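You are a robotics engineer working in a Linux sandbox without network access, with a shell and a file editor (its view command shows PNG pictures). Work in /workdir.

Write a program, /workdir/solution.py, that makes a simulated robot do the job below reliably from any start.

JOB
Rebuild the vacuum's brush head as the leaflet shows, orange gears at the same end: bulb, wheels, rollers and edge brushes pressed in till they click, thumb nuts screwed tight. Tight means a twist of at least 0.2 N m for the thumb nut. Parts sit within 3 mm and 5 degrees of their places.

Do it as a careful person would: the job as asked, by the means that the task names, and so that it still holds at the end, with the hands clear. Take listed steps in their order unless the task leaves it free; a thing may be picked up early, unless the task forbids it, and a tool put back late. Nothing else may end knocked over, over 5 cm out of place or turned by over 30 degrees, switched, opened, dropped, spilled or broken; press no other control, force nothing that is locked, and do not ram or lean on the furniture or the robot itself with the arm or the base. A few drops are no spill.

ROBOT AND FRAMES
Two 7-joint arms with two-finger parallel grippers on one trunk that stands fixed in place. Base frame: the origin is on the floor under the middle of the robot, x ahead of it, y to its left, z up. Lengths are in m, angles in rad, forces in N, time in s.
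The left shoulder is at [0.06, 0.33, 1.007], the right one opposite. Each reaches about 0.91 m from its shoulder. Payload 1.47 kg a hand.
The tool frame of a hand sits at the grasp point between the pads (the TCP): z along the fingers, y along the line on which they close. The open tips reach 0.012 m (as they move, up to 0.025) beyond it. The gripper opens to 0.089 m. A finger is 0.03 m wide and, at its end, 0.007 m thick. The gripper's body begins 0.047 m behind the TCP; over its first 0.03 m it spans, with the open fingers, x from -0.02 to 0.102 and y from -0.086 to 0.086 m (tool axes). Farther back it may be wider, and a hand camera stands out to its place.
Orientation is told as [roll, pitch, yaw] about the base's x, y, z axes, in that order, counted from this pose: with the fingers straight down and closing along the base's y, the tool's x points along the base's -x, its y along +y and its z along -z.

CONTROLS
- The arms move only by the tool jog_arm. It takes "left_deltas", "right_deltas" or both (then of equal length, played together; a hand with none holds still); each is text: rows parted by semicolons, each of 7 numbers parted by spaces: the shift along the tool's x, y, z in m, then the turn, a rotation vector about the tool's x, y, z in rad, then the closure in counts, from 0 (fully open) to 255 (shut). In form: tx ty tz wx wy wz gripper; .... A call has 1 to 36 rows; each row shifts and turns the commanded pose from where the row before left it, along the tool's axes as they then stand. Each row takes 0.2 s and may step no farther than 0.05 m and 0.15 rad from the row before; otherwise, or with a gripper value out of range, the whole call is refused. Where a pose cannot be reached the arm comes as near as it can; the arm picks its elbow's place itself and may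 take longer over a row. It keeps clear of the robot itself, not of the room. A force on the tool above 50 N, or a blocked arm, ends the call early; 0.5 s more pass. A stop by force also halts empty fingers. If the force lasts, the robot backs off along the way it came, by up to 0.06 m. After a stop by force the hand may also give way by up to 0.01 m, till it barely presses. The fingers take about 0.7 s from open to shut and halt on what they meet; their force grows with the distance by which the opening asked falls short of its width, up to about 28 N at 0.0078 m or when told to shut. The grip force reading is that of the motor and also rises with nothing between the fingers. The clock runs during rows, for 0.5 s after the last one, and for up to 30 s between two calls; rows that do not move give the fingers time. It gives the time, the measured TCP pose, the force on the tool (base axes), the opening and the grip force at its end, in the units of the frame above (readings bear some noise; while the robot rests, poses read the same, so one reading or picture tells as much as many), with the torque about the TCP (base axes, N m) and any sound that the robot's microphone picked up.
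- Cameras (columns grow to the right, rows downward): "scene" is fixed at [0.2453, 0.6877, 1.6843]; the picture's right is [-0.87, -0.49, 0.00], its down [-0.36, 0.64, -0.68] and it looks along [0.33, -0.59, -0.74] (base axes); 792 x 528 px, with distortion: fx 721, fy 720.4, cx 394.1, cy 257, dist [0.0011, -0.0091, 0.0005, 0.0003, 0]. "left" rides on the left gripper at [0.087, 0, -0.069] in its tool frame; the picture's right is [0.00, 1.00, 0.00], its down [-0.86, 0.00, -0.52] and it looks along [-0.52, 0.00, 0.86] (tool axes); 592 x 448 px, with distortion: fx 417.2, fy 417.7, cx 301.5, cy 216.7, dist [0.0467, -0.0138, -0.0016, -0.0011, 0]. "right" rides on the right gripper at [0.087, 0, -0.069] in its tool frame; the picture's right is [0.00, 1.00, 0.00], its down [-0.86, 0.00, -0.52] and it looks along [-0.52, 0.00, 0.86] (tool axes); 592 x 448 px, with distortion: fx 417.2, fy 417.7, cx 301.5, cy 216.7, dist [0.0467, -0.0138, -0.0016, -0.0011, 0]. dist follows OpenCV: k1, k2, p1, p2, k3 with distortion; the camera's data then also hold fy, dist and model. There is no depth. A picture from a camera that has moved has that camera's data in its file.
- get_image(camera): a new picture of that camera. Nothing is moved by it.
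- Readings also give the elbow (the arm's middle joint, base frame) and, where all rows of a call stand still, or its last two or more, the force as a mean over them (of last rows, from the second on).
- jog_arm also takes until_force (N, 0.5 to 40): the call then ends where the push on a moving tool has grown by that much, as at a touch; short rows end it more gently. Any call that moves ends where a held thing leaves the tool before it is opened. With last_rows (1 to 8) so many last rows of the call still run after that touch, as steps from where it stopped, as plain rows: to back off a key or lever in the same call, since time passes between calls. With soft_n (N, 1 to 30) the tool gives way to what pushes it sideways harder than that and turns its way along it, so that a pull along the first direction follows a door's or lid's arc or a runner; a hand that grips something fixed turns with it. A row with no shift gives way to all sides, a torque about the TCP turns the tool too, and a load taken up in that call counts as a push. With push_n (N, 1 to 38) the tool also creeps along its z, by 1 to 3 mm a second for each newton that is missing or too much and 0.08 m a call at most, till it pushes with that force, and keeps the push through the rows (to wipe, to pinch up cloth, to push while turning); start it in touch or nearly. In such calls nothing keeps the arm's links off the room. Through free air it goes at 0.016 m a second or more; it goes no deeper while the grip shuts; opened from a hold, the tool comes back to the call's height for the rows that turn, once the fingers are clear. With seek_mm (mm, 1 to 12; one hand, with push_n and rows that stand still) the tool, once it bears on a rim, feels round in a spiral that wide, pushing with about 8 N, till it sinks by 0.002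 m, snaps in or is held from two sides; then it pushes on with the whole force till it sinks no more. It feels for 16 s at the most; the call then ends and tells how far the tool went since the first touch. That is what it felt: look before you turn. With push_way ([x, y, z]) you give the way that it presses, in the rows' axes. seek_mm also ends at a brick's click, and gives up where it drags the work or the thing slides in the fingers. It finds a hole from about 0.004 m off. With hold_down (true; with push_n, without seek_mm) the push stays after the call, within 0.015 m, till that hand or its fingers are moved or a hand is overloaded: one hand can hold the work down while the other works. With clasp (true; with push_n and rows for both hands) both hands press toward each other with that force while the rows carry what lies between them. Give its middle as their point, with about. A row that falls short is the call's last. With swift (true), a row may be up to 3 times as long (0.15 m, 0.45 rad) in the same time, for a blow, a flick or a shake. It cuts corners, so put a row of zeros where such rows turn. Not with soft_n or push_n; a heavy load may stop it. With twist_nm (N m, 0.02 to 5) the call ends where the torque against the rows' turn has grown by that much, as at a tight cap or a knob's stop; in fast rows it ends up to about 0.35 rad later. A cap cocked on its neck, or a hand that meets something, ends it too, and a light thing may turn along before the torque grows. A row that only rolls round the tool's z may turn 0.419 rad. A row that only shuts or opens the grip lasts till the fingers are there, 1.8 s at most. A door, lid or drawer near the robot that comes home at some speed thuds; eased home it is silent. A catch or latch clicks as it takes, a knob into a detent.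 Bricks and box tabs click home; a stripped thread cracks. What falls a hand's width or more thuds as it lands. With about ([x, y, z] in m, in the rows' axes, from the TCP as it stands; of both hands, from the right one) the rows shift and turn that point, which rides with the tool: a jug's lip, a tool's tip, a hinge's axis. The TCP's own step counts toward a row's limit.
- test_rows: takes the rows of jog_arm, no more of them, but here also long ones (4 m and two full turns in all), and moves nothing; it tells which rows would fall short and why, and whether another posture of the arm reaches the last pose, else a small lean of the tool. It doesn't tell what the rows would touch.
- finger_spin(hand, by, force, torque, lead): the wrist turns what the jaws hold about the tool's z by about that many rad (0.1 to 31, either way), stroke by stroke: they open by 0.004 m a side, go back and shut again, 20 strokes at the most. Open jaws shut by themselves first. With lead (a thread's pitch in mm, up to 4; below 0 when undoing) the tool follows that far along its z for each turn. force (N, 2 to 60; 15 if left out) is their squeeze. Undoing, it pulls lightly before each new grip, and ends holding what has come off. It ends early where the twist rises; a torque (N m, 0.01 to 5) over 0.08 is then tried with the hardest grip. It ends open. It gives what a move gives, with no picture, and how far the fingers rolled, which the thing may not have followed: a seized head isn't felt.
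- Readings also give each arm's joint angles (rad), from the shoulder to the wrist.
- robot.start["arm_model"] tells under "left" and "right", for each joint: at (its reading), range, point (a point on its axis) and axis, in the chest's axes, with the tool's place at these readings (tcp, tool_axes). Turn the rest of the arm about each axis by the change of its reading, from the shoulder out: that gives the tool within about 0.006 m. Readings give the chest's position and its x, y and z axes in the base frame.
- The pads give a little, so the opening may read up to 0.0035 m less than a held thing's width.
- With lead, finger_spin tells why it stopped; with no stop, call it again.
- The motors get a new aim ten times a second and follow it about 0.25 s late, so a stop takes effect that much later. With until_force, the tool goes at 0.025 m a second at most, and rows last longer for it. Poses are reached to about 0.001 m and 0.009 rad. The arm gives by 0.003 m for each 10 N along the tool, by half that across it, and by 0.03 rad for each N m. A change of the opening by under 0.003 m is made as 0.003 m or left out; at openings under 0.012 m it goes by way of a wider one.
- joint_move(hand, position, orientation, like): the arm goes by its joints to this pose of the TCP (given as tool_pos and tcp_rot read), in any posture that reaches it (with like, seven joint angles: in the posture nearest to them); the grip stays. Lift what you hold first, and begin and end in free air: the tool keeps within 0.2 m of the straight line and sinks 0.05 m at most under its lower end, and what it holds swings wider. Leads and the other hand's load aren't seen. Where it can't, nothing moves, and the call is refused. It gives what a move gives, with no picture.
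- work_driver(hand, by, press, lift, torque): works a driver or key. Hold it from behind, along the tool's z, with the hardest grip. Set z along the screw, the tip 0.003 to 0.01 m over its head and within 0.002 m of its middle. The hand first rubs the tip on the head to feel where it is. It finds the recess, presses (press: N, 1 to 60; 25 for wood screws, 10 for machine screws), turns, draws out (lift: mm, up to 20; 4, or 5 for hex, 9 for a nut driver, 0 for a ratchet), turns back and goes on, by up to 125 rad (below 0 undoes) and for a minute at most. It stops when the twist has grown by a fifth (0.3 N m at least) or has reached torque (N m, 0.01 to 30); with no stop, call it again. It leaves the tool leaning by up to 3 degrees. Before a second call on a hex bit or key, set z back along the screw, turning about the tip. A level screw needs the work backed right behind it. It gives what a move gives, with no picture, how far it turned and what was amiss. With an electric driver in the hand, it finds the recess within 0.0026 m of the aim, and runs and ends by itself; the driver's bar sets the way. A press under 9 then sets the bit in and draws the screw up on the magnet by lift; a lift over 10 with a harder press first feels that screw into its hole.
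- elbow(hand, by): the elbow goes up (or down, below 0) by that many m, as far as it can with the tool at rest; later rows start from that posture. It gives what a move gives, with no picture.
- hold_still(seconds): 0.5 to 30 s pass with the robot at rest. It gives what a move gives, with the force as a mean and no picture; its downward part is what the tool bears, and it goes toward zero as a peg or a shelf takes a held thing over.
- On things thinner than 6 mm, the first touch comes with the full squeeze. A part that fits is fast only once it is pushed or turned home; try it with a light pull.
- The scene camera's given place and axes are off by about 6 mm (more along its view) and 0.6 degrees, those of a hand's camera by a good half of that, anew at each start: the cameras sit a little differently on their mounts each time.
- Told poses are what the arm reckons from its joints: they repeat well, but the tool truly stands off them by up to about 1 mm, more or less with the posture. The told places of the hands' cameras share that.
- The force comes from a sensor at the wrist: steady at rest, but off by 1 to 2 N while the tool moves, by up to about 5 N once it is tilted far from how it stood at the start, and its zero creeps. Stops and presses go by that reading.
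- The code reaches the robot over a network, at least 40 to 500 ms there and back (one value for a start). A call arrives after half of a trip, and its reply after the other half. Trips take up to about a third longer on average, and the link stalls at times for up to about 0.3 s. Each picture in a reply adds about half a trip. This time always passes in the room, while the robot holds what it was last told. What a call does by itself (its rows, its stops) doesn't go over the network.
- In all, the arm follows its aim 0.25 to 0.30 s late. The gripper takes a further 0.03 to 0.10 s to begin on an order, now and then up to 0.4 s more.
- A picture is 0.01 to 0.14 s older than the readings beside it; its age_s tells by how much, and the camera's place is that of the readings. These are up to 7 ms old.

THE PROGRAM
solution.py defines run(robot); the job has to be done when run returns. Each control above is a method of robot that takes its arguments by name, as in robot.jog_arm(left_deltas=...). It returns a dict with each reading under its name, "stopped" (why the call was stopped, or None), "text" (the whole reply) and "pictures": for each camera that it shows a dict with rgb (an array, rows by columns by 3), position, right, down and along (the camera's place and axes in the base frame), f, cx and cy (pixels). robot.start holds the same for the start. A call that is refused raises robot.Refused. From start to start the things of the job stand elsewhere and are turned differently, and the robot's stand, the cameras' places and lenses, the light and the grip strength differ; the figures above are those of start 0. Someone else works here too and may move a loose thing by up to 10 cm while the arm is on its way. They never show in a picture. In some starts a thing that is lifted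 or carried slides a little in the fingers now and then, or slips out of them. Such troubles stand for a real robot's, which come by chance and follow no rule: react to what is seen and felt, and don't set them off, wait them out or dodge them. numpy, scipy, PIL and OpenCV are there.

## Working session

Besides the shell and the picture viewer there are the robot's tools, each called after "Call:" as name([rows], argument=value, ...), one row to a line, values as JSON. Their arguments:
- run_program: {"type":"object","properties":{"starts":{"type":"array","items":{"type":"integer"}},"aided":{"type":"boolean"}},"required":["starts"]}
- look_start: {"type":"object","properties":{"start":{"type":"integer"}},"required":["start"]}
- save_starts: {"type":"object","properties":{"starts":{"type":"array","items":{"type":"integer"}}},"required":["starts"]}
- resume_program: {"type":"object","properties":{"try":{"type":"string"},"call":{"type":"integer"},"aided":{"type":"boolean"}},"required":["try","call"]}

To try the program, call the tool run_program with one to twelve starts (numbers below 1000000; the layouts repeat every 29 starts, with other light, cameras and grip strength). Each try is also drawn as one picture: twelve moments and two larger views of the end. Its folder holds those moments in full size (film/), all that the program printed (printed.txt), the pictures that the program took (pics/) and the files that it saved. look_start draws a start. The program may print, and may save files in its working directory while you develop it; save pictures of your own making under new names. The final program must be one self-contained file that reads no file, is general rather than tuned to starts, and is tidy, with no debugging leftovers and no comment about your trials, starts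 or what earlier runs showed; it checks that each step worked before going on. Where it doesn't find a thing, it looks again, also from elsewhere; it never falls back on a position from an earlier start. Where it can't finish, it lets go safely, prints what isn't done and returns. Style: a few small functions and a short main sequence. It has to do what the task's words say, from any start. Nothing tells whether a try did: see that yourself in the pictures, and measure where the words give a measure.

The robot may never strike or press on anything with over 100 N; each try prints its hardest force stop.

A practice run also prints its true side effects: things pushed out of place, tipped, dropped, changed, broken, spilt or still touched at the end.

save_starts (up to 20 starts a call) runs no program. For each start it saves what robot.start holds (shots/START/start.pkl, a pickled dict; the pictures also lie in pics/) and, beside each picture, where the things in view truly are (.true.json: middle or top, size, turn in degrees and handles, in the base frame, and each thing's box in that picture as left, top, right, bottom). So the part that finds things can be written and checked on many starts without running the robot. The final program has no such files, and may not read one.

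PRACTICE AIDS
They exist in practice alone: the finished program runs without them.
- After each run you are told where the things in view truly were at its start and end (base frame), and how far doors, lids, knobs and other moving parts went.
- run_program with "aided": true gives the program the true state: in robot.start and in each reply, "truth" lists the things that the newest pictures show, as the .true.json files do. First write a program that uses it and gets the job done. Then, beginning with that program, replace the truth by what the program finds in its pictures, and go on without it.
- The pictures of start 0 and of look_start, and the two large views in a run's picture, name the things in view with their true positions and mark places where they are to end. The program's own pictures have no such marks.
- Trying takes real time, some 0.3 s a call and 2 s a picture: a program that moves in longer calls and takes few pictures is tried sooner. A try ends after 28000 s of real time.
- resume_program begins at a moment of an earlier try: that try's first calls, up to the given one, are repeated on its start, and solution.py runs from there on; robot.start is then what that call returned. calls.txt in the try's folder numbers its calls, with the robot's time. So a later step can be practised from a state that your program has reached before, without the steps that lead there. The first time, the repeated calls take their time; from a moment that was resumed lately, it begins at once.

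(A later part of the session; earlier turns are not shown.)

```bash
cd /workdir && wc -l src/* dev/* && cat src/a_geom.py src/b_things.py
```

```text
     214 src/a_geom.py
     121 src/b_things.py
     179 src/c_view.py
     136 src/d_arm.py
     194 src/e_bench.py
     101 src/f_drag.py
     302 src/g_parts.py
      68 dev/ba.py
      70 dev/base.py
      57 dev/base2.py
      29 dev/brief.py
       5 dev/build.sh
      17 dev/cam.py
      43 dev/crop.py
       8 dev/e1.py
       7 dev/ed.py
      25 dev/ex1.py
       4 dev/ex10.py
      40 dev/ex2.py
      33 dev/ex3.py
      11 dev/ex4.py
      15 dev/ex5.py
       8 dev/ex6.py
      12 dev/ex7.py
      13 dev/ex8.py
      19 dev/ex9.py
      17 dev/fake.py
      16 dev/lay.py
      15 dev/lay2.py
      24 dev/lg.py
      38 dev/logwrap.py
      21 dev/mf1.pkl
      68 dev/mf1.py
      12 dev/mf2.pkl
      69 dev/mf2.py
      15 dev/modelfit.py
      45 dev/models0.py
      22 dev/models1.py
      16 dev/mont.py
      42 dev/off.py
      10 dev/ov.py
      35 dev/refit.py
       5 dev/rep.py
      67 dev/tr.py
  145586 dev/views0.pkl
       9 dev/z.py
  147863 total
import functools
import itertools
from collections import namedtuple

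import cv2
import numpy as np
from scipy import ndimage
from scipy.spatial.transform import Rotation

MM = 1e-3
TABLE = 0.75                                 # height of the table top
DOWN = np.diag([-1.0, 1.0, -1.0, 1.0])       # a hand with its fingers straight down
X, Y, Z = range(3)


class Trouble(Exception):
    """A step did not work out."""


# ---------------------------------------------------------------- poses (4 x 4, metres)

def shift(x=0.0, y=0.0, z=0.0):
    pose = np.eye(4)
    pose[:3, 3] = x, y, z
    return pose


def turn(x=0.0, y=0.0, z=0.0):
    pose = np.eye(4)
    pose[:3, :3] = cv2.Rodrigues(np.array([x, y, z], float))[0]
    return pose


def at(x=0.0, y=0.0, z=0.0, yaw=0.0):
    """A pose from millimetres and degrees."""
    return shift(x * MM, y * MM, z * MM) @ turn(z=np.radians(yaw))


def nudge(pose, step):
    """A pose shifted, and turned about its own origin, along the axes that it is given in."""
    return shift(*pose[:3, 3] + step[:3]) @ turn(*step[3:]) @ shift(*-pose[:3, 3]) @ pose


def steps(pose):
    return np.r_[pose[:3, 3], Rotation.from_matrix(pose[:3, :3]).as_rotvec()]


def inv(pose):
    return np.linalg.inv(pose)


def carry(pose, points):
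    return np.asarray(points) @ pose[:3, :3].T + pose[:3, 3]


def yaw_of(pose):
    return np.arctan2(pose[1, 0], pose[0, 0])


def raised(pose, by):
    return shift(z=by) @ pose


def apart(a, b):
    """The distance and the angle between two poses."""
    return np.linalg.norm(steps(inv(a) @ b).reshape(2, 3), axis=1)


def wrap(angle):
    return (angle + np.pi) % (2 * np.pi) - np.pi


def unit(vectors):
    return vectors / np.maximum(np.linalg.norm(vectors, axis=-1, keepdims=True), 1e-12)


# ---------------------------------------------------------------- shapes (given in mm)

def box(x, y, z):
    """A box from three ranges; a single number means that far to either side."""
    return [("box", np.array([(-r, r) if np.isscalar(r) else sorted(r) for r in (x, y, z)]).T * MM)]


def rod(axis, span, radius, centre=(0, 0, 0), rims=True):
    span = (-span, span) if np.isscalar(span) else span
    middle = np.array(centre, float)
    middle[axis] = np.mean(span)
    return [("rod", (axis, middle * MM, radius * MM, np.ptp(span) / 2 * MM, rims))]


def ball(centre, radius):
    return [("ball", (np.array(centre) * MM, radius * MM))]


def pocket(x, y, half_x, half_y, z, wall):
    """Four walls round an opening."""
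    return [solid for s in (-1, 1) for solid in
            box((x + s * half_x, x + s * (half_x + wall)), (y - half_y - wall, y + half_y + wall), z)
            + box((x - half_x, x + half_x), (y + s * half_y, y + s * (half_y + wall)), z)]


def forks(x, y, apart, half_y, notch, z):
    """Two notched plates for an axle; z is their foot, the notch's floor and their top."""
    return [solid for px in (x - apart, x + apart) for solid in
            box((px - 1.5, px + 1.5), (y - half_y, y + half_y), z[:2])
            + box((px - 1.5, px + 1.5), (y - half_y, y - notch), z[1:])
            + box((px - 1.5, px + 1.5), (y + notch, y + half_y), z[1:])]


def spread(length, pitch):
    count = max(int(length / pitch + 0.637), 1)
    return (np.arange(count) + 0.5) / count


class Shape:
    """Boxes, rods and balls: gives points on their outlines and tells what they hide."""

    def __init__(self, solids, pitch=2.0):
        self.pitch = pitch * MM
        self.boxes = np.array([s for kind, s in solids if kind == "box"]).reshape(-1, 2, 3)
        self.rods = [s for kind, s in solids if kind == "rod"]
        self.balls = [s for kind, s in solids if kind == "ball"]
        edges = [np.zeros((0, 6))] + [self.box_edges(*b) for b in self.boxes]
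        self.edges = np.vstack(edges + [self.rod_rims(*r[:4]) for r in self.rods if r[4]])
        self.skin = np.unique(np.vstack([self.outline(eye)[:, :3] for eye in np.r_[np.eye(3), 1 - np.eye(3), [[1, 1, -1]]]]), axis=0)
        self.radius = np.linalg.norm(self.skin, axis=1).max()

    def box_edges(self, low, high):
        edges = []
        for axis, a, b in itertools.product(range(3), (low, high), (low, high)):
            along = low[axis] + spread(high[axis] - low[axis], self.pitch) * (high[axis] - low[axis])
            edge = np.zeros((len(along), 6))
            edge[:, axis], edge[:, axis + 3] = along, 1
            edge[:, (axis + 1) % 3], edge[:, (axis + 2) % 3] = a[(axis + 1) % 3], b[(axis + 2) % 3]
            sides = np.delete(np.eye(3), axis, 0) * 0.05 * MM
            filled = sum(self.holds(edge[:, :3] + s @ sides) * 1 for s in np.array([[1, 1], [1, -1], [-1, 1], [-1, -1]]))
            edges.append(edge[filled % 2 == 1])         # seams within a flat face don't show
        return np.vstack(edges)

    def holds(self, points):
        return ((points[:, None] > self.boxes[:, 0]) & (points[:, None] < self.boxes[:, 1])).all(2).any(1)

    def circle(self, middle, radius, u, v):
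        angle = 2 * np.pi * spread(max(2 * np.pi * radius, 8 * self.pitch), self.pitch)[:, None]
        return np.c_[middle + radius * (np.cos(angle) * u + np.sin(angle) * v), np.cos(angle) * v - np.sin(angle) * u]

    def rod_rims(self, axis, middle, radius, half):
        along, u, v = np.roll(np.eye(3), -axis, 0)
        return np.vstack([self.circle(middle + s * half * along, radius, u, v) for s in (-1, 1)])

    def outline(self, eye):
        """Rows of point and tangent on all edges, with the silhouettes seen from eye."""
        lines = [self.edges]
        for axis, middle, radius, half, _ in self.rods:
            along = np.eye(3)[axis]
            out = (eye - middle) * (1 - along)
            cos = min(radius / max(np.linalg.norm(out), 1e-9), 1)
            line = middle + (2 * spread(2 * half, self.pitch)[:, None] - 1) * half * along
            for side in (-1, 1):
                normal = cos * unit(out) + side * np.sqrt(1 - cos ** 2) * np.cross(along, unit(out))
                lines.append(np.c_[line + radius * normal, np.tile(along, (len(line), 1))])
        for middle, radius in self.balls:
            sight = unit(eye - middle)
            u = unit(np.cross(sight, [0.6, 0.8, 0]))
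            lines.append(self.circle(middle, radius, u, np.cross(sight, u)))
        return np.vstack(lines)

    def distance(self, points):
        """How far each point is from the shape (below 0 inside)."""
        beyond = [np.maximum(self.boxes[:, 0] - points[:, None], points[:, None] - self.boxes[:, 1])]
        for axis, middle, radius, half, _ in self.rods:
            out = np.linalg.norm(np.delete(points - middle, axis, 1), axis=1) - radius
            beyond.append(np.c_[out, np.abs(points - middle)[:, axis] - half, out * 0 - 1][:, None])
        for middle, radius in self.balls:
            beyond.append(np.c_[np.linalg.norm(points - middle, axis=1) - radius, -np.ones((len(points), 2))][:, None])
        beyond = np.hstack(beyond)
        return (np.linalg.norm(np.maximum(beyond, 0), axis=2) + np.minimum(beyond.max(2), 0)).min(1)

    def hides(self, points, eye):
        """Which of the points lie behind the shape, seen from eye."""
        skin, ray = 0.1 * MM, eye - points + 1e-9

        def slab(low, high, start, way):
            a, b = (low - start) / way, (high - start) / way
            return np.minimum(a, b), np.maximum(a, b)

        def round_span(start, way, radius):
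            a, b = (way * way).sum(1), (start * way).sum(1)
            gap = b * b - a * ((start * start).sum(1) - radius ** 2)
            root = np.sqrt(np.abs(gap)) * np.sign(gap)
            return (-b - root) / a, (-b + root) / a

        enter, leave = slab(self.boxes[:, 0] + skin, self.boxes[:, 1] - skin, points[:, None], ray[:, None])
        hidden = (np.maximum(enter.max(2), 0) < np.minimum(leave.min(2), 1)).any(1)
        for axis, middle, radius, half, _ in self.rods:
            across, start = 1 - np.eye(3)[axis], points - middle
            a, b = round_span(start * across, ray * across, radius - skin)
            c, d = slab(skin - half, half - skin, start[:, axis], ray[:, axis])
            hidden |= np.maximum(np.maximum(a, c), 0) < np.minimum(np.minimum(b, d), 1)
        for middle, radius in self.balls:
            a, b = round_span(points - middle, ray, radius - skin)
            hidden |= np.maximum(a, 0) < b
        return hidden


def gap(shape, pose, things):
    """The least distance from a shape to any of the things, told up to 2 cm."""
    least = 0.02
    for thing in things:
        relative = inv(pose) @ thing.pose
        for solid, points in (shape, carry(relative, thing.shape.skin)), (thing.shape, carry(inv(relative), shape.skin)):
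            near = ((points > solid.skin.min(0) - least) & (points < solid.skin.max(0) + least)).all(1)
            least = solid.distance(points[near]).min(initial=least)
    return least


# ---------------------------------------------------------------- the things of the job
# Millimetres. In the shell, x runs to the gears' end, y to the rear wheels and z up.

def mirrored(half):
    return half(-1) + half(1)


def tray(half_x, half_y):
    return box(half_x, half_y, (0, 4)) + pocket(0, 0, half_x - 3, half_y - 3, (4, 11.3), 3)


SHELL = (box(140, 95, (0, 4.2)) + box(140, (92, 95), (4, 44)) + pocket(-50, 30, 30.8, 1.6, (4, 15), 2.6)
         + pocket(50, 26, 36.3, 19.3, (4, 18), 2.6) + box((13.7, 86.3), (6.7, 45.3), (4, 8)) + rod(Z, (4, 13.6), 8.9, (0, -69, 0))
         + forks(102, -1.1, 7.5, 7.7, 3.25, (4, 22, 31.6))
         + mirrored(lambda s: box((s * 137, s * 140), 95, (4, 44)) + box((s * 46.4, s * 140), (-95, -92), (4, 44))
                    + box((s * 46.4, s * 55), (-87.8, -84.8), (4, 44)) + box((s * 52.2, s * 55), (-95, -84.8), (4, 44))
                    + box((s * 140, s * 144), 93, (6, 19.6)) + pocket(s * 119, -33, 7, 14, (4, 20), 2.6)
                    + forks(s * 115, 67, 9.5, 7.7, 3.25, (4, 39.4, 48.3))
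                    + rod(Z, (4, 44), 7.2, (s * 50, 73, 0)) + rod(Z, (44, 59), 3.1, (s * 50, 73, 0))))
DRIVE_TRAY = (tray(125, 165) + pocket(72.5, 10, 30.6, 1.4, (4, 12.4), 2.8) + pocket(47.5, 62, 52, 2, (4, 12.4), 2.8)
              + pocket(38.5, 128.5, 35.3, 18.7, (4, 12.4), 2.8) + rod(Z, (4, 11.4), 8.9, (-17.5, 0, 0))
              + forks(-22.5, -64.6, 7.5, 7.5, 3.2, (4, 20.5, 26.4))
              + mirrored(lambda s: pocket(65 + s * 27.5, -55, 6.5, 13.5, (4, 12.4), 2.8)
                         + forks(40 + s * 37.5, -124.6, 9.4, 7.6, 3.2, (4, 26.2, 32.6))
                         + box((-93, -77), (s * 114.3, s * 117.3), (4, 24))))
SOLE_TRAY = (tray(152.5, 165) + pocket(0, -72, 61.2, 2.7, (4, 12.2), 2.4)
             + mirrored(lambda s: forks(s * 105, -80, 14.3, 6, 2.8, (4, 13.7, 18.9))
                        + box((s * 76, s * 84), (-25, 141), (4, 12))))
PLATE = (box(140.2, (-95.2, -54.9), (0, 3)) + box(140.2, (-11.1, 41.2), (0, 3)) + box(97.2, (41, 69.8), (0, 3))
         + box(97.2, (76.3, 95.2), (0, 3)) + box(46.8, (41, 95.2), (0, 3)) + pocket(0, 3, 60.8, 2.7, (3, 13), 2.9)
         + mirrored(lambda s: box((s * 110.9, s * 140.2), (-95.2, 41.2), (0, 3)) + box((s * 53.2, s * 97.2), (41, 95.2), (0, 3))
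                    + pocket(s * 127, -33.1, 7.1, 15.6, (3, 12.2), 2.9) + forks(s * 75, -75, 14.5, 6.4, 2.8, (3, 10.4, 16.6))))
BOARD = box(30, 1, 18.7) + box(3.5, 3, (-1, 5)) + mirrored(lambda s: box((s * 15, s * 25), 2.8, (-5, 6)))
BULB = rod(Z, (1, 8.8), 7.2, rims=False) + ball((0, 0, 8.8), 7.2) + ball((0, 0, 1), 7.2) + rod(Z, (-16, -5), 5)
IDLER = rod(X, 5.2, 15.1) + rod(X, 11.8, 2.4)
BLOCK = box(6.1, 13.1, (-20, 10.2)) + mirrored(lambda s: box(6.1, (s * 4.8, s * 13.1), (10.2, 20)))
MOTOR = rod(X, (-35, -27.3), 18.3) + rod(X, (-27.3, 34.6), 18.1) + rod(X, (34.6, 45.4), 2) + rod(X, (45.4, 56), 9.6)
LENS = box(51.2, 1.6, 20)
ROLL = rod(X, (-108, 97.5), 16.2) + rod(X, (97.5, 108.7), 17) + rod(X, 123.5, 3.7)
WHEEL = rod(X, 6.6, 22.4) + rod(X, 7, 12.8) + rod(X, 12.8, 2.5)
NUT = rod(Z, 6, 13) + rod(Z, (5.9, 6.05), 2.6)
ROLLER = rod(X, 11.9, 8.2) + rod(X, 17.8, 1.8, rims=False)
SQUEEGEE = box(59.8, 2, 10.5)
BRUSH = box(5.7, 14.7, (-9.3, 6.3)) + box(3.8, 12.6, (6.3, 9.7))

# Each thing's main colour, as the logarithms of red and of blue over green.
HUES = {"shell": (-0.23, -0.28), "drive tray": (-0.12, 0.17), "sole tray": (0.21, -0.31), "circuit board": (-0.42, -0.33),
        "bulb": (0.06, -0.05), "idler gear": (0.1, -0.14), "bearing block": (0.1, -0.14), "motor": (0.15, -0.2),
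        "lens": (0.3, -0.7), "brush roll": (0.36, -0.44), "rear wheel": (0.06, -0.03), "sole plate": (0.11, -0.11),
        "thumb nut": (0.14, -0.16), "front roller": (-0.33, 0.33), "squeegee": (0.94, -0.28), "edge brush": (0.6, -0.68)}


class Frame:
    """A pose that rides on another frame, or stands by itself."""

    def __init__(self, base=None, local=np.eye(4)):
        self.base, self.local = base, local

    @property
    def ground(self):
        return np.eye(4) if self.base is None else self.base.pose

    @property
    def pose(self):
        return self.ground @ self.local

    def put(self, pose, base):
        self.base = base
        self.local = inv(self.ground) @ pose

    def rides_on(self, frame):
        return self is frame or (self.base is not None and self.base.rides_on(frame))


class Thing(Frame):
    """A frame with a shape, the turns about z that leave it the same, and the attitudes in which it may rest."""

    def __init__(self, name, solids, base, local=np.eye(4), turns=(0,), rests=()):
        super().__init__(base, local)
        self.name, self.shape, self.turns, self.rests = name, Shape(solids), turns, [turn(), *rests]
        self.loose = False
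        self.sure = 0.38 if self.shape.radius > 0.15 else 0.5        # the support from which it counts as seen


# The fingers close along the part's y, turned by yaw, on that width, with their tips at that height over the spot.
Grip = namedtuple("Grip", "yaw width tips spot", defaults=[(0, 0, 0)])


class Part(Thing):
    """A thing with its seat and the ways to hold it. A loose one is not in a holder or a seat."""

    def __init__(self, name, solids, base, local, seat, grips, turns=(0, 180), rests=(), loose=False, clicks=False):
        super().__init__(name, solids, base, local, turns, rests)
        self.seat, self.grips, self.loose, self.clicks = seat, grips, loose, clicks


def parts_in_order(shell, drive, sole):
    """The parts in the order of the leaflet's steps."""
    both, any_turn = (1, -1), range(0, 360, 20)
    plate = Part("sole plate", PLATE, sole, at(0, 58, 12.3), Frame(shell, at(z=44)), [Grip(0, 11.2, 1.5, (0, 3, 3))], [0], loose=True)
    return [
        Part("circuit board", BOARD, drive, at(72.5, 10, 23), Frame(shell, at(-50, 30, 23)), [Grip(0, 6, -2)], [0]),
        Part("bulb", BULB, drive, at(-17.5, 0, 20.2), Frame(shell, at(0, -69, 20.2)), [Grip(0, 14.2, -2)], any_turn, clicks=True),
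        Part("idler gear", IDLER, drive, at(-22.5, -64.6, 23), Frame(shell, at(102, -1.1, 27.5)), [Grip(0, 30, -5)]),
        *[Part("bearing block", BLOCK, drive, at(65 + s * 27.5, -55, 24.1), Frame(shell, at(s * 119, -33, 24.2)),
               [Grip(0, 26.2, 3), Grip(90, 12.2, 11.8)]) for s in both],
        Part("motor", MOTOR, drive, at(38.5, 128.5, 22), Frame(shell, at(50, 26, 26)), [Grip(0, 36.2, -5.5)], [0]),
        Part("lens", LENS, drive, at(47.5, 62, 24.1), Frame(shell, at(0, -90, 24.2)), [Grip(0, 3.2, 4)]),
        Part("brush roll", ROLL, drive, at(-85, 0, 27.8, 90), Frame(shell, at(0, -33, 39)), [Grip(0, 34.5, -6)], [0]),
        *[Part("rear wheel", WHEEL, drive, at(40 + s * 37.5, -124.6, 28.9), Frame(shell, at(s * 115, 67, 42.5)),
               [Grip(90, 13.6, 10)], clicks=True) for s in both],
        plate,
        *[Part("thumb nut", NUT, sole, at(z=10.2), Frame(shell, at(s * 50, 73, 54.5)), [Grip(0, 26, -3.5)], any_turn, loose=True)
          for s in both],
        *[Part("front roller", ROLLER, sole, at(s * 105, -80, 15.8), Frame(plate, at(s * 75, -75, 12.2)),
               [Grip(0, 16.4, -4)], clicks=True) for s in both],
        Part("squeegee", SQUEEGEE, sole, at(0, -72, 14.3), Frame(plate, at(0, 3, 13.5)), [Grip(0, 4, 1.5)]),
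        *[Part("edge brush", BRUSH, sole, at(z=13.3), Frame(plate, at(s * 127, -33.1, 12.3)),
               [Grip(0, 29.4, 1), Grip(90, 11.4, 1), Grip(0, 29.4, 0, (0, 0, 3))], rests=[turn(y=np.pi / 2)], loose=True, clicks=True) for s in both]]
```

```bash
cd /workdir && cat src/c_view.py src/d_arm.py
```

```text
# ---------------------------------------------------------------- pictures and model fitting

MOUNT = np.array([[0, -0.856, -0.517, 0.0867],       # a hand's camera in its tool frame
                  [1, 0, 0, 0],
                  [0, -0.517, 0.856, -0.0692],
                  [0, 0, 0, 1.0]])


def tip_reach(opening):
    """How far the finger tips stand beyond the TCP."""
    return np.interp(opening, [0, 0.02, 0.04, 0.06, 0.075, 0.089], [0.025, 0.0249, 0.0237, 0.0209, 0.0173, 0.012])


@functools.cache
def hand_shape(opening_mm, grown=0):
    """The fingers, the gripper with its camera and the wrist, in the tool frame."""
    inner, tip = opening_mm / 2 - grown, tip_reach(opening_mm * MM) / MM + grown
    sections = [(10, 7, 0, 3), (13, 7, 3, 6), (15.5, 7, 6, 38), (12, 14, 9.5, 38), (16, 17, 38, 80), (9, 30, 50, 58), (9, 50, 58, 80)]
    fingers = mirrored(lambda s: [solid for wide, thick, start, end in sections for solid in
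                                  box(wide + grown, (s * inner, s * (inner + thick + 2 * grown)), (tip - end, tip - start))])
    body = box((-20, 50), 86, (-77, -47)) + box((50, 102), 50, (-95, -47)) + rod(Z, (-250, -77), 48)
    return Shape(fingers) if grown else Shape(fingers + body, pitch=3)


class View:
    """A picture with its camera's lens and pose, and the hand that is in the way."""

    def __init__(self, picture, mount, tool, opening):
        self.focal = np.array([picture["f"], picture.get("fy", picture["f"])])
        self.centre = np.array([picture["cx"], picture["cy"]])
        self.dist = np.array(picture.get("dist", np.zeros(5)), float)
        self.mount, self.tool, self.fingers = mount, tool, hand_shape(round(opening / MM), grown=1)
        tones = np.log(cv2.GaussianBlur(picture["rgb"].astype(np.float32), (0, 0), 0.8) + 12)
        grey = tones.mean(2, keepdims=True)
        self.tones = np.dstack([grey, cv2.GaussianBlur(tones - grey, (0, 0), 0.7) * 1.3])
        dx, dy = (cv2.Sobel(self.tones, cv2.CV_32F, *order, scale=1 / 8) for order in ((1, 0), (0, 1)))
        strength = (dx * dx + dy * dy).sum(2, keepdims=True) + 0.04 ** 2
        self.grain = np.dstack([(dx * dx - dy * dy).sum(2), 2 * (dx * dy).sum(2)]) / strength
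        self.hues, self.gates = (tones - tones[..., 1:2])[..., ::2], {}

    def gate(self, thing):
        """Where the picture has a thing's colour, or is right next to it (0 to 1)."""
        if thing.name not in self.gates:
            hue = np.float32(HUES[thing.name])
            off = np.linalg.norm(self.hues - hue, axis=2) / (0.13 + 0.2 * np.linalg.norm(hue))
            fringe = 2 + int((0.004 if thing.name == "edge brush" else 0.001) / self.pixel_size(thing.pose[:3, 3]))
            self.gates[thing.name] = cv2.dilate((2 - off).clip(0, 1), np.ones((2 * fringe + 1,) * 2))
        return self.gates[thing.name]

    @property
    def camera(self):
        return self.tool @ self.mount.local

    def pixels(self, points):
        x, y, z = carry(inv(self.camera), points).T
        x, y = (np.array([x, y]) / np.maximum(z, 1e-3)).clip(-1.2, 1.2)
        (k1, k2, p1, p2, k3), r = self.dist, x * x + y * y
        radial = 1 + r * (k1 + r * (k2 + r * k3))
        return self.centre + self.focal * np.c_[x * radial + 2 * p1 * x * y + p2 * (r + 2 * x * x),
                                                y * radial + 2 * p2 * x * y + p1 * (r + 2 * y * y)]

    def pixel_size(self, point):
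        return np.linalg.norm(point - self.camera[:3, 3], axis=-1) / self.focal[0]

    def outline(self, thing, scene, spacing=3, framed=True):
        """Points so many pixels apart on what is in sight of a thing's outline (in its own frame), with their normals in the picture."""
        pose = thing.pose
        lines = thing.shape.outline((inv(pose) @ self.camera)[:3, 3])
        lines = lines[np.arange(0, len(lines), max(spacing * self.pixel_size(pose[:3, 3]) / thing.shape.pitch, 1)).astype(int)]
        points = carry(pose, lines[:, :3])
        pixels = self.pixels(points)
        way = self.pixels(carry(pose, lines[:, :3] + lines[:, 3:] * MM)) - pixels
        keep = np.linalg.norm(way, axis=1) * self.pixel_size(points) > 0.3 * MM
        screens = [(other.shape, other.pose) for other in scene]
        if framed:
            keep &= ((pixels > 4) & (pixels < np.array(self.tones.shape[1::-1]) - 5)).all(1)
            screens.append((self.fingers, self.tool))
        for shape, place in screens:
            back = inv(place)
            keep[keep] = ~shape.hides(carry(back, points[keep]), (back @ self.camera)[:3, 3])
        return lines[keep, :3], unit(way[keep, ::-1] * [1, -1])

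    def nearest_edges(self, thing, pixels, normals, reach):
        """The offset to the likeliest edge along each normal, and how clear that edge is (0 to 1)."""
        offsets = np.arange(-reach - 0.5, reach + 0.6, 0.5)

        def tones(out, aside):
            return sample(self.tones, (pixels + aside * normals[:, ::-1] * [1, -1])[:, None] + (offsets + out)[:, None] * normals[:, None])

        contrast = np.linalg.norm(sum(tones(0.7, aside) - tones(-0.7, aside) for aside in (-1.5, 0, 1.5)), axis=2) / 4.2
        before, middle, after = contrast[:, :-2], contrast[:, 1:-1], contrast[:, 2:]
        clear = (middle >= before) * (middle > after) * middle ** 2 / (middle ** 2 + 0.05 ** 2)
        clear *= sample(self.gate(thing), pixels[:, None] + offsets[1:-1, None] * normals[:, None])
        best = np.arange(len(pixels)), (clear * np.exp(-(offsets[1:-1] / reach) ** 2)).argmax(1)
        bend = np.maximum(2 * middle - before - after, 1e-9)[best]
        return offsets[1:-1][best[1]] + (0.25 * (after - before)[best] / bend).clip(-0.5, 0.5), clear[best]


def sample(image, pixels):
    return cv2.remap(image, pixels.astype(np.float32), None, cv2.INTER_LINEAR)


def doubled(normals):
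    """Directions at twice the angle, so that opposite ones are alike; a view's grain is told in this way."""
    return np.c_[normals[:, 0] ** 2 - normals[:, 1] ** 2, 2 * normals[:, 0] * normals[:, 1]]


def traces(views, shown, scene, **options):
    found = [(view, thing, *view.outline(thing, scene, **options)) for view in views for thing in shown]
    return [trace for trace in found if len(trace[2])]


def support(view, shown, scene):
    """How well a picture's edges bear out the outlines of these things: near 0 by chance, 1 at best."""
    votes = []
    for _, thing, points, normals in traces([view], shown, scene):
        pixels = view.pixels(carry(thing.pose, points))[None]
        votes += list((sample(view.grain, pixels)[0] * doubled(normals)).sum(1) * sample(view.gate(thing), pixels)[0])
    return sum(votes) / (len(votes) + 5)


def fit(views, shown, scene, free, reaches=(4, 3, 2.5, 2, 2)):
    """Move the free frames till the shown things' outlines lie on the pictures' edges.

    free tells for each frame how far it may be off (in mm and degrees, along the axes of what it rides on).
    """
    stiffness = np.concatenate([np.array(slack) * np.repeat([MM, np.pi / 180], 3) + 1e-6 for slack in free.values()]) ** -2
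    moved, outlines = np.zeros(len(stiffness)), traces(views, shown, scene)
    for reach in reaches:
        normal_matrix, pull = np.diag(stiffness), -stiffness * moved
        for view, thing, points, normals in outlines:
            points, camera = carry(thing.pose, points), view.camera
            offsets, clear = view.nearest_edges(thing, view.pixels(points), normals, reach)
            local = carry(inv(camera), points)
            push = np.c_[normals, -(normals * local[:, :2]).sum(1) / local[:, 2]] * view.focal[0] / local[:, 2:] @ camera[:3, :3].T
            slopes = []
            for frame in free:
                sign, axes, pose = (-1, view.tool, camera) if frame is view.mount else (thing.rides_on(frame), frame.ground, frame.pose)
                slopes += [sign * push @ axes[:3, :3], sign * np.cross(points - pose[:3, 3], push) @ axes[:3, :3]]
            slopes, weights = np.hstack(slopes), 0.3 * clear / (1 + (offsets / (0.35 * reach)) ** 2) ** 2
            normal_matrix += slopes.T @ (slopes * weights[:, None])
            pull += slopes.T @ (weights * offsets)
        step = np.linalg.solve(normal_matrix, pull)
        moved += step
        for frame, part in zip(free, step.reshape(-1, 6)):
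            frame.local = nudge(frame.local, part)


def search(view, frame, shown, span, sweep, cell, axis=Z, count=1):
    """The likeliest poses of a frame that may have slid by span in the plane across axis, and turned by sweep."""
    start, axes, origin = frame.local, np.roll(frame.ground[:3, :3], 2 - axis, 1), frame.pose[:3, 3]
    radius, pixel = max(np.linalg.norm(thing.pose[:3, 3] - origin) + thing.shape.radius for thing in shown), view.pixel_size(origin)
    slide, rim = int(span / cell + 0.99), int(radius / cell) + 1
    plane = (np.mgrid[:2 * (slide + rim) + 1, :2 * (slide + rim) + 1].transpose(1, 2, 0) - slide - rim) * cell @ axes[:, :2].T + origin
    grains = {thing: cv2.GaussianBlur(view.grain * view.gate(thing)[..., None], (0, 0), max(0.5 * cell / pixel, 0.5)) for thing in shown}

    @functools.cache
    def layer(thing, level):
        """The picture's grain as it would lie in the plane at that level."""
        pixels = view.pixels((plane + level * cell * axes[:, 2]).reshape(-1, 3)).reshape(*plane.shape[:2], 2)
        return sample(grains[thing], pixels).transpose(2, 0, 1).copy()

    angles = np.linspace(-sweep, sweep, 2 * int(sweep * radius / cell / 1.5 + 0.99) + 1)
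    scores = np.zeros((len(angles), 2 * slide + 1, 2 * slide + 1), np.float32)
    for score, angle in zip(scores, angles):
        frame.local, total = nudge(start, np.eye(6)[3 + axis] * angle), 10
        for _, thing, points, normals in traces([view], shown, shown, spacing=radius / 14 / pixel, framed=span < 0.03):
            cells = np.rint((carry(thing.pose, points) - origin) @ axes / cell).astype(int) + [rim, rim, 0]
            total += len(cells)
            for (i, j, level), way in zip(cells, doubled(normals).astype(np.float32)):
                window = layer(thing, level)[:, i:i + 2 * slide + 1, j:j + 2 * slide + 1]
                score += window[0] * way[0] + window[1] * way[1]
        score /= total
    frame.local = start
    peaks = np.argwhere(scores == ndimage.maximum_filter(scores, 3 if span < 0.03 else 7))
    return [frame.ground @ nudge(start, np.r_[np.roll([(i - slide) * cell, (j - slide) * cell, 0], axis - 2), np.eye(3)[axis] * angles[a]])
            for a, i, j in peaks[np.argsort(-scores[tuple(peaks.T)])[:count]]]


# ---------------------------------------------------------------- arms

HOVER = TABLE + 0.145        # at this height of the TCP, a held part clears everything on the table


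def hand_pose(point, yaw, lean=(0, 0)):
    """A hand turned by yaw (at pi its camera is on the far side), then leant by a level rotation vector."""
    return shift(*point) @ turn(*lean) @ turn(z=yaw) @ DOWN


def lean_of(pose):
    axis = np.cross([0, 0, -1.0], pose[:3, 2])
    return unit(axis)[:2] * np.arctan2(np.linalg.norm(axis), -pose[2, 2])


class Arm(Frame):
    """One arm with its gripper and camera; as a frame, it is the measured tool pose."""

    def __init__(self, robot, side):
        super().__init__()
        self.robot, self.side, self.sign = robot, side, 1 if side == "left" else -1
        model, chest = robot.start["arm_model"][side], np.array(robot.start["chest position"])
        self.zero, self.limits = np.array(model["at"]), np.array(model["range"])
        self.pivots, self.axes = np.array(model["point"]) + chest, unit(np.array(model["axis"], float))
        self.zero_tool = shift(*(chest + model["tcp"])) @ turn(*Rotation.from_matrix(np.array(model["tool_axes"]).T).as_rotvec())
        self.shoulder = chest + [0.06, self.sign * 0.33, 0]
        self.mount = Frame(local=MOUNT)
        self.home = hand_pose([0.42, self.sign * 0.42, TABLE + 0.23], np.pi)
        self.closure = self.clicks = 0
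        self.note(robot.start)
        self.aim = self.pose

    def note(self, reply):
        self.reply = reply
        self.clicks += "snap" in reply.get("heard", "")
        self.local = shift(*self.read("tool_pos")) @ turn(*Rotation.from_euler("xyz", self.read("tcp_rot")).as_rotvec()) @ DOWN

    def read(self, name):
        return self.reply[f"{self.side}_{name}"]

    def holds(self, width):
        return max(width - 0.005, 0.001) < self.read("gripper_width") < width + 0.004

    def bearing(self, pose):
        return np.arctan2(*(pose[:3, 3] - self.shoulder)[1::-1])

    def heading(self, pose):
        """The hand's yaw, counted so that the wrist's stop is never crossed between two headings."""
        yaw = yaw_of(turn(*-lean_of(pose)) @ pose @ DOWN)
        return self.bearing(pose) + (yaw - self.bearing(pose)) % (2 * np.pi)

    def posture(self, pose):
        """The joint angles for a pose with the elbow up, or None where it is not within easy reach."""
        bearing = self.bearing(pose)
        angles = np.array([-self.sign * bearing, 0.6, 0, 1.5, 0, 0.9, self.sign * (self.heading(pose) - bearing - np.pi)])
        for _ in range(20):
            link, axes, pivots = np.eye(4), [], []
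            for axis, pivot, angle in zip(self.axes, self.pivots, angles - self.zero):
                axes.append(link[:3, :3] @ axis)
                pivots.append(carry(link, pivot))
                link = link @ shift(*pivot) @ turn(*axis * angle) @ shift(*-pivot)
            tool = link @ self.zero_tool
            miss = np.r_[(pose - tool)[:3, 3], steps(pose @ inv(tool))[3:], -angles[2]]
            if np.abs(miss).max() < 1e-3:
                within = (angles > self.limits[:, 0] + 0.1).all() and (angles < self.limits[:, 1] - 0.1).all()
                return angles if within and angles[3] > 0.62 and abs(angles[6]) < 2.8 else None
            slopes = np.vstack([np.cross(axes, tool[:3, 3] - pivots).T, np.transpose(axes), np.eye(7)[2]])
            step = np.linalg.solve(slopes.T @ slopes + 1e-4 * np.eye(7), slopes.T @ miss)
            angles += step / max(1, 2 * np.abs(step).max())
        return None

    def reaches(self, *poses):
        return all(self.posture(pose) is not None for pose in poses)

    def settle(self, pose):
        """Go through free air to a pose, taking the elbow-up posture."""
        self.note(self.robot.joint_move(hand=self.side, position=pose[:3, 3].tolist(), like=self.posture(pose).tolist(),
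                                        orientation=Rotation.from_matrix((pose @ DOWN)[:3, :3]).as_euler("xyz").tolist()))
        self.aim = pose

    def between(self, start, goal, pace):
        a, b = (np.r_[pose[:3, 3], self.heading(pose), lean_of(pose)] for pose in (start, goal))
        size = max(np.linalg.norm((b - a)[:3]) / pace, (abs(b[3] - a[3]) + np.linalg.norm((b - a)[4:])) / 0.14)
        return [hand_pose(c[:3], c[3], c[4:]) for c in np.linspace(a, b, int(size + 1.999))[1:]]

    def jog(self, path, **options):
        rows = ";".join(" ".join(f"{x:.6f}" for x in steps(inv(a) @ b)) + f" {self.closure}" for a, b in zip(path, path[1:]))
        self.note(self.robot.jog_arm(**{f"{self.side}_deltas": rows}, **options))
        self.aim = self.pose
        return not self.reply["stopped"] and not any("out of reach" in key for key in self.reply)

    def move(self, *goals, pace=0.045, opening=None, **options):
        """Go through these poses; tells whether the last one was reached without a stop."""
        if opening is not None:
            self.closure = round(255 * np.clip(1 - opening / 0.089, 0, 1))
        path = [self.aim]
        for goal in goals:
            path += self.between(path[-1], goal, pace)
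        path += path * (len(path) == 1)
        if not all(self.jog(path[first:first + 37], **options) for first in range(0, len(path) - 1, 36)):
            return False
        if (apart(path[-1], self.pose) < [0.002, 0.02]).all():      # so small a miss is mostly chance
            self.aim = nudge(path[-1], 0.35 * np.r_[(self.pose - path[-1])[:3, 3], steps(self.pose @ inv(path[-1]))[3:]])
        return True

    def push(self, newtons, *path, **options):
        """Bear down with that force, on the way through these poses and for a moment at the last."""
        path = [self.pose, *path]
        self.jog(path + path[-1:] * 4, push_n=newtons, push_way=(self.pose[:3, :3].T @ [0, 0, -1]).tolist(), **options)

    def ease(self):
        """Take the strain out of the arm after a push."""
        self.push(2, soft_n=1)

    def rise(self, by, pace=0.045):
        return self.move(raised(self.pose, by), pace=pace)

    def travel(self, goal, opening=None):
        """Go up, across and down to a pose."""
        free = self.move(*[raised(pose, max(HOVER - pose[2, 3], 0)) for pose in (self.pose, goal)], goal, opening=opening)
        if free and apart(self.pose, goal)[0] > 0.003:
            self.move(goal)
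        if apart(self.pose, goal)[0] > 0.01:
            raise Trouble(f"the {self.side} arm was stopped on its way: {self.reply['stopped']}")

    def park(self):
        if apart(self.aim, self.home)[0] > 0.01:
            self.travel(self.home)
            if abs(self.read("joint angles")[2]) > 0.25:
                self.settle(self.home)

    def look(self):
        picture = self.robot.get_image(camera=self.side)["pictures"][self.side]
        return View(picture, self.mount, self.pose, self.read("gripper_width"))
```

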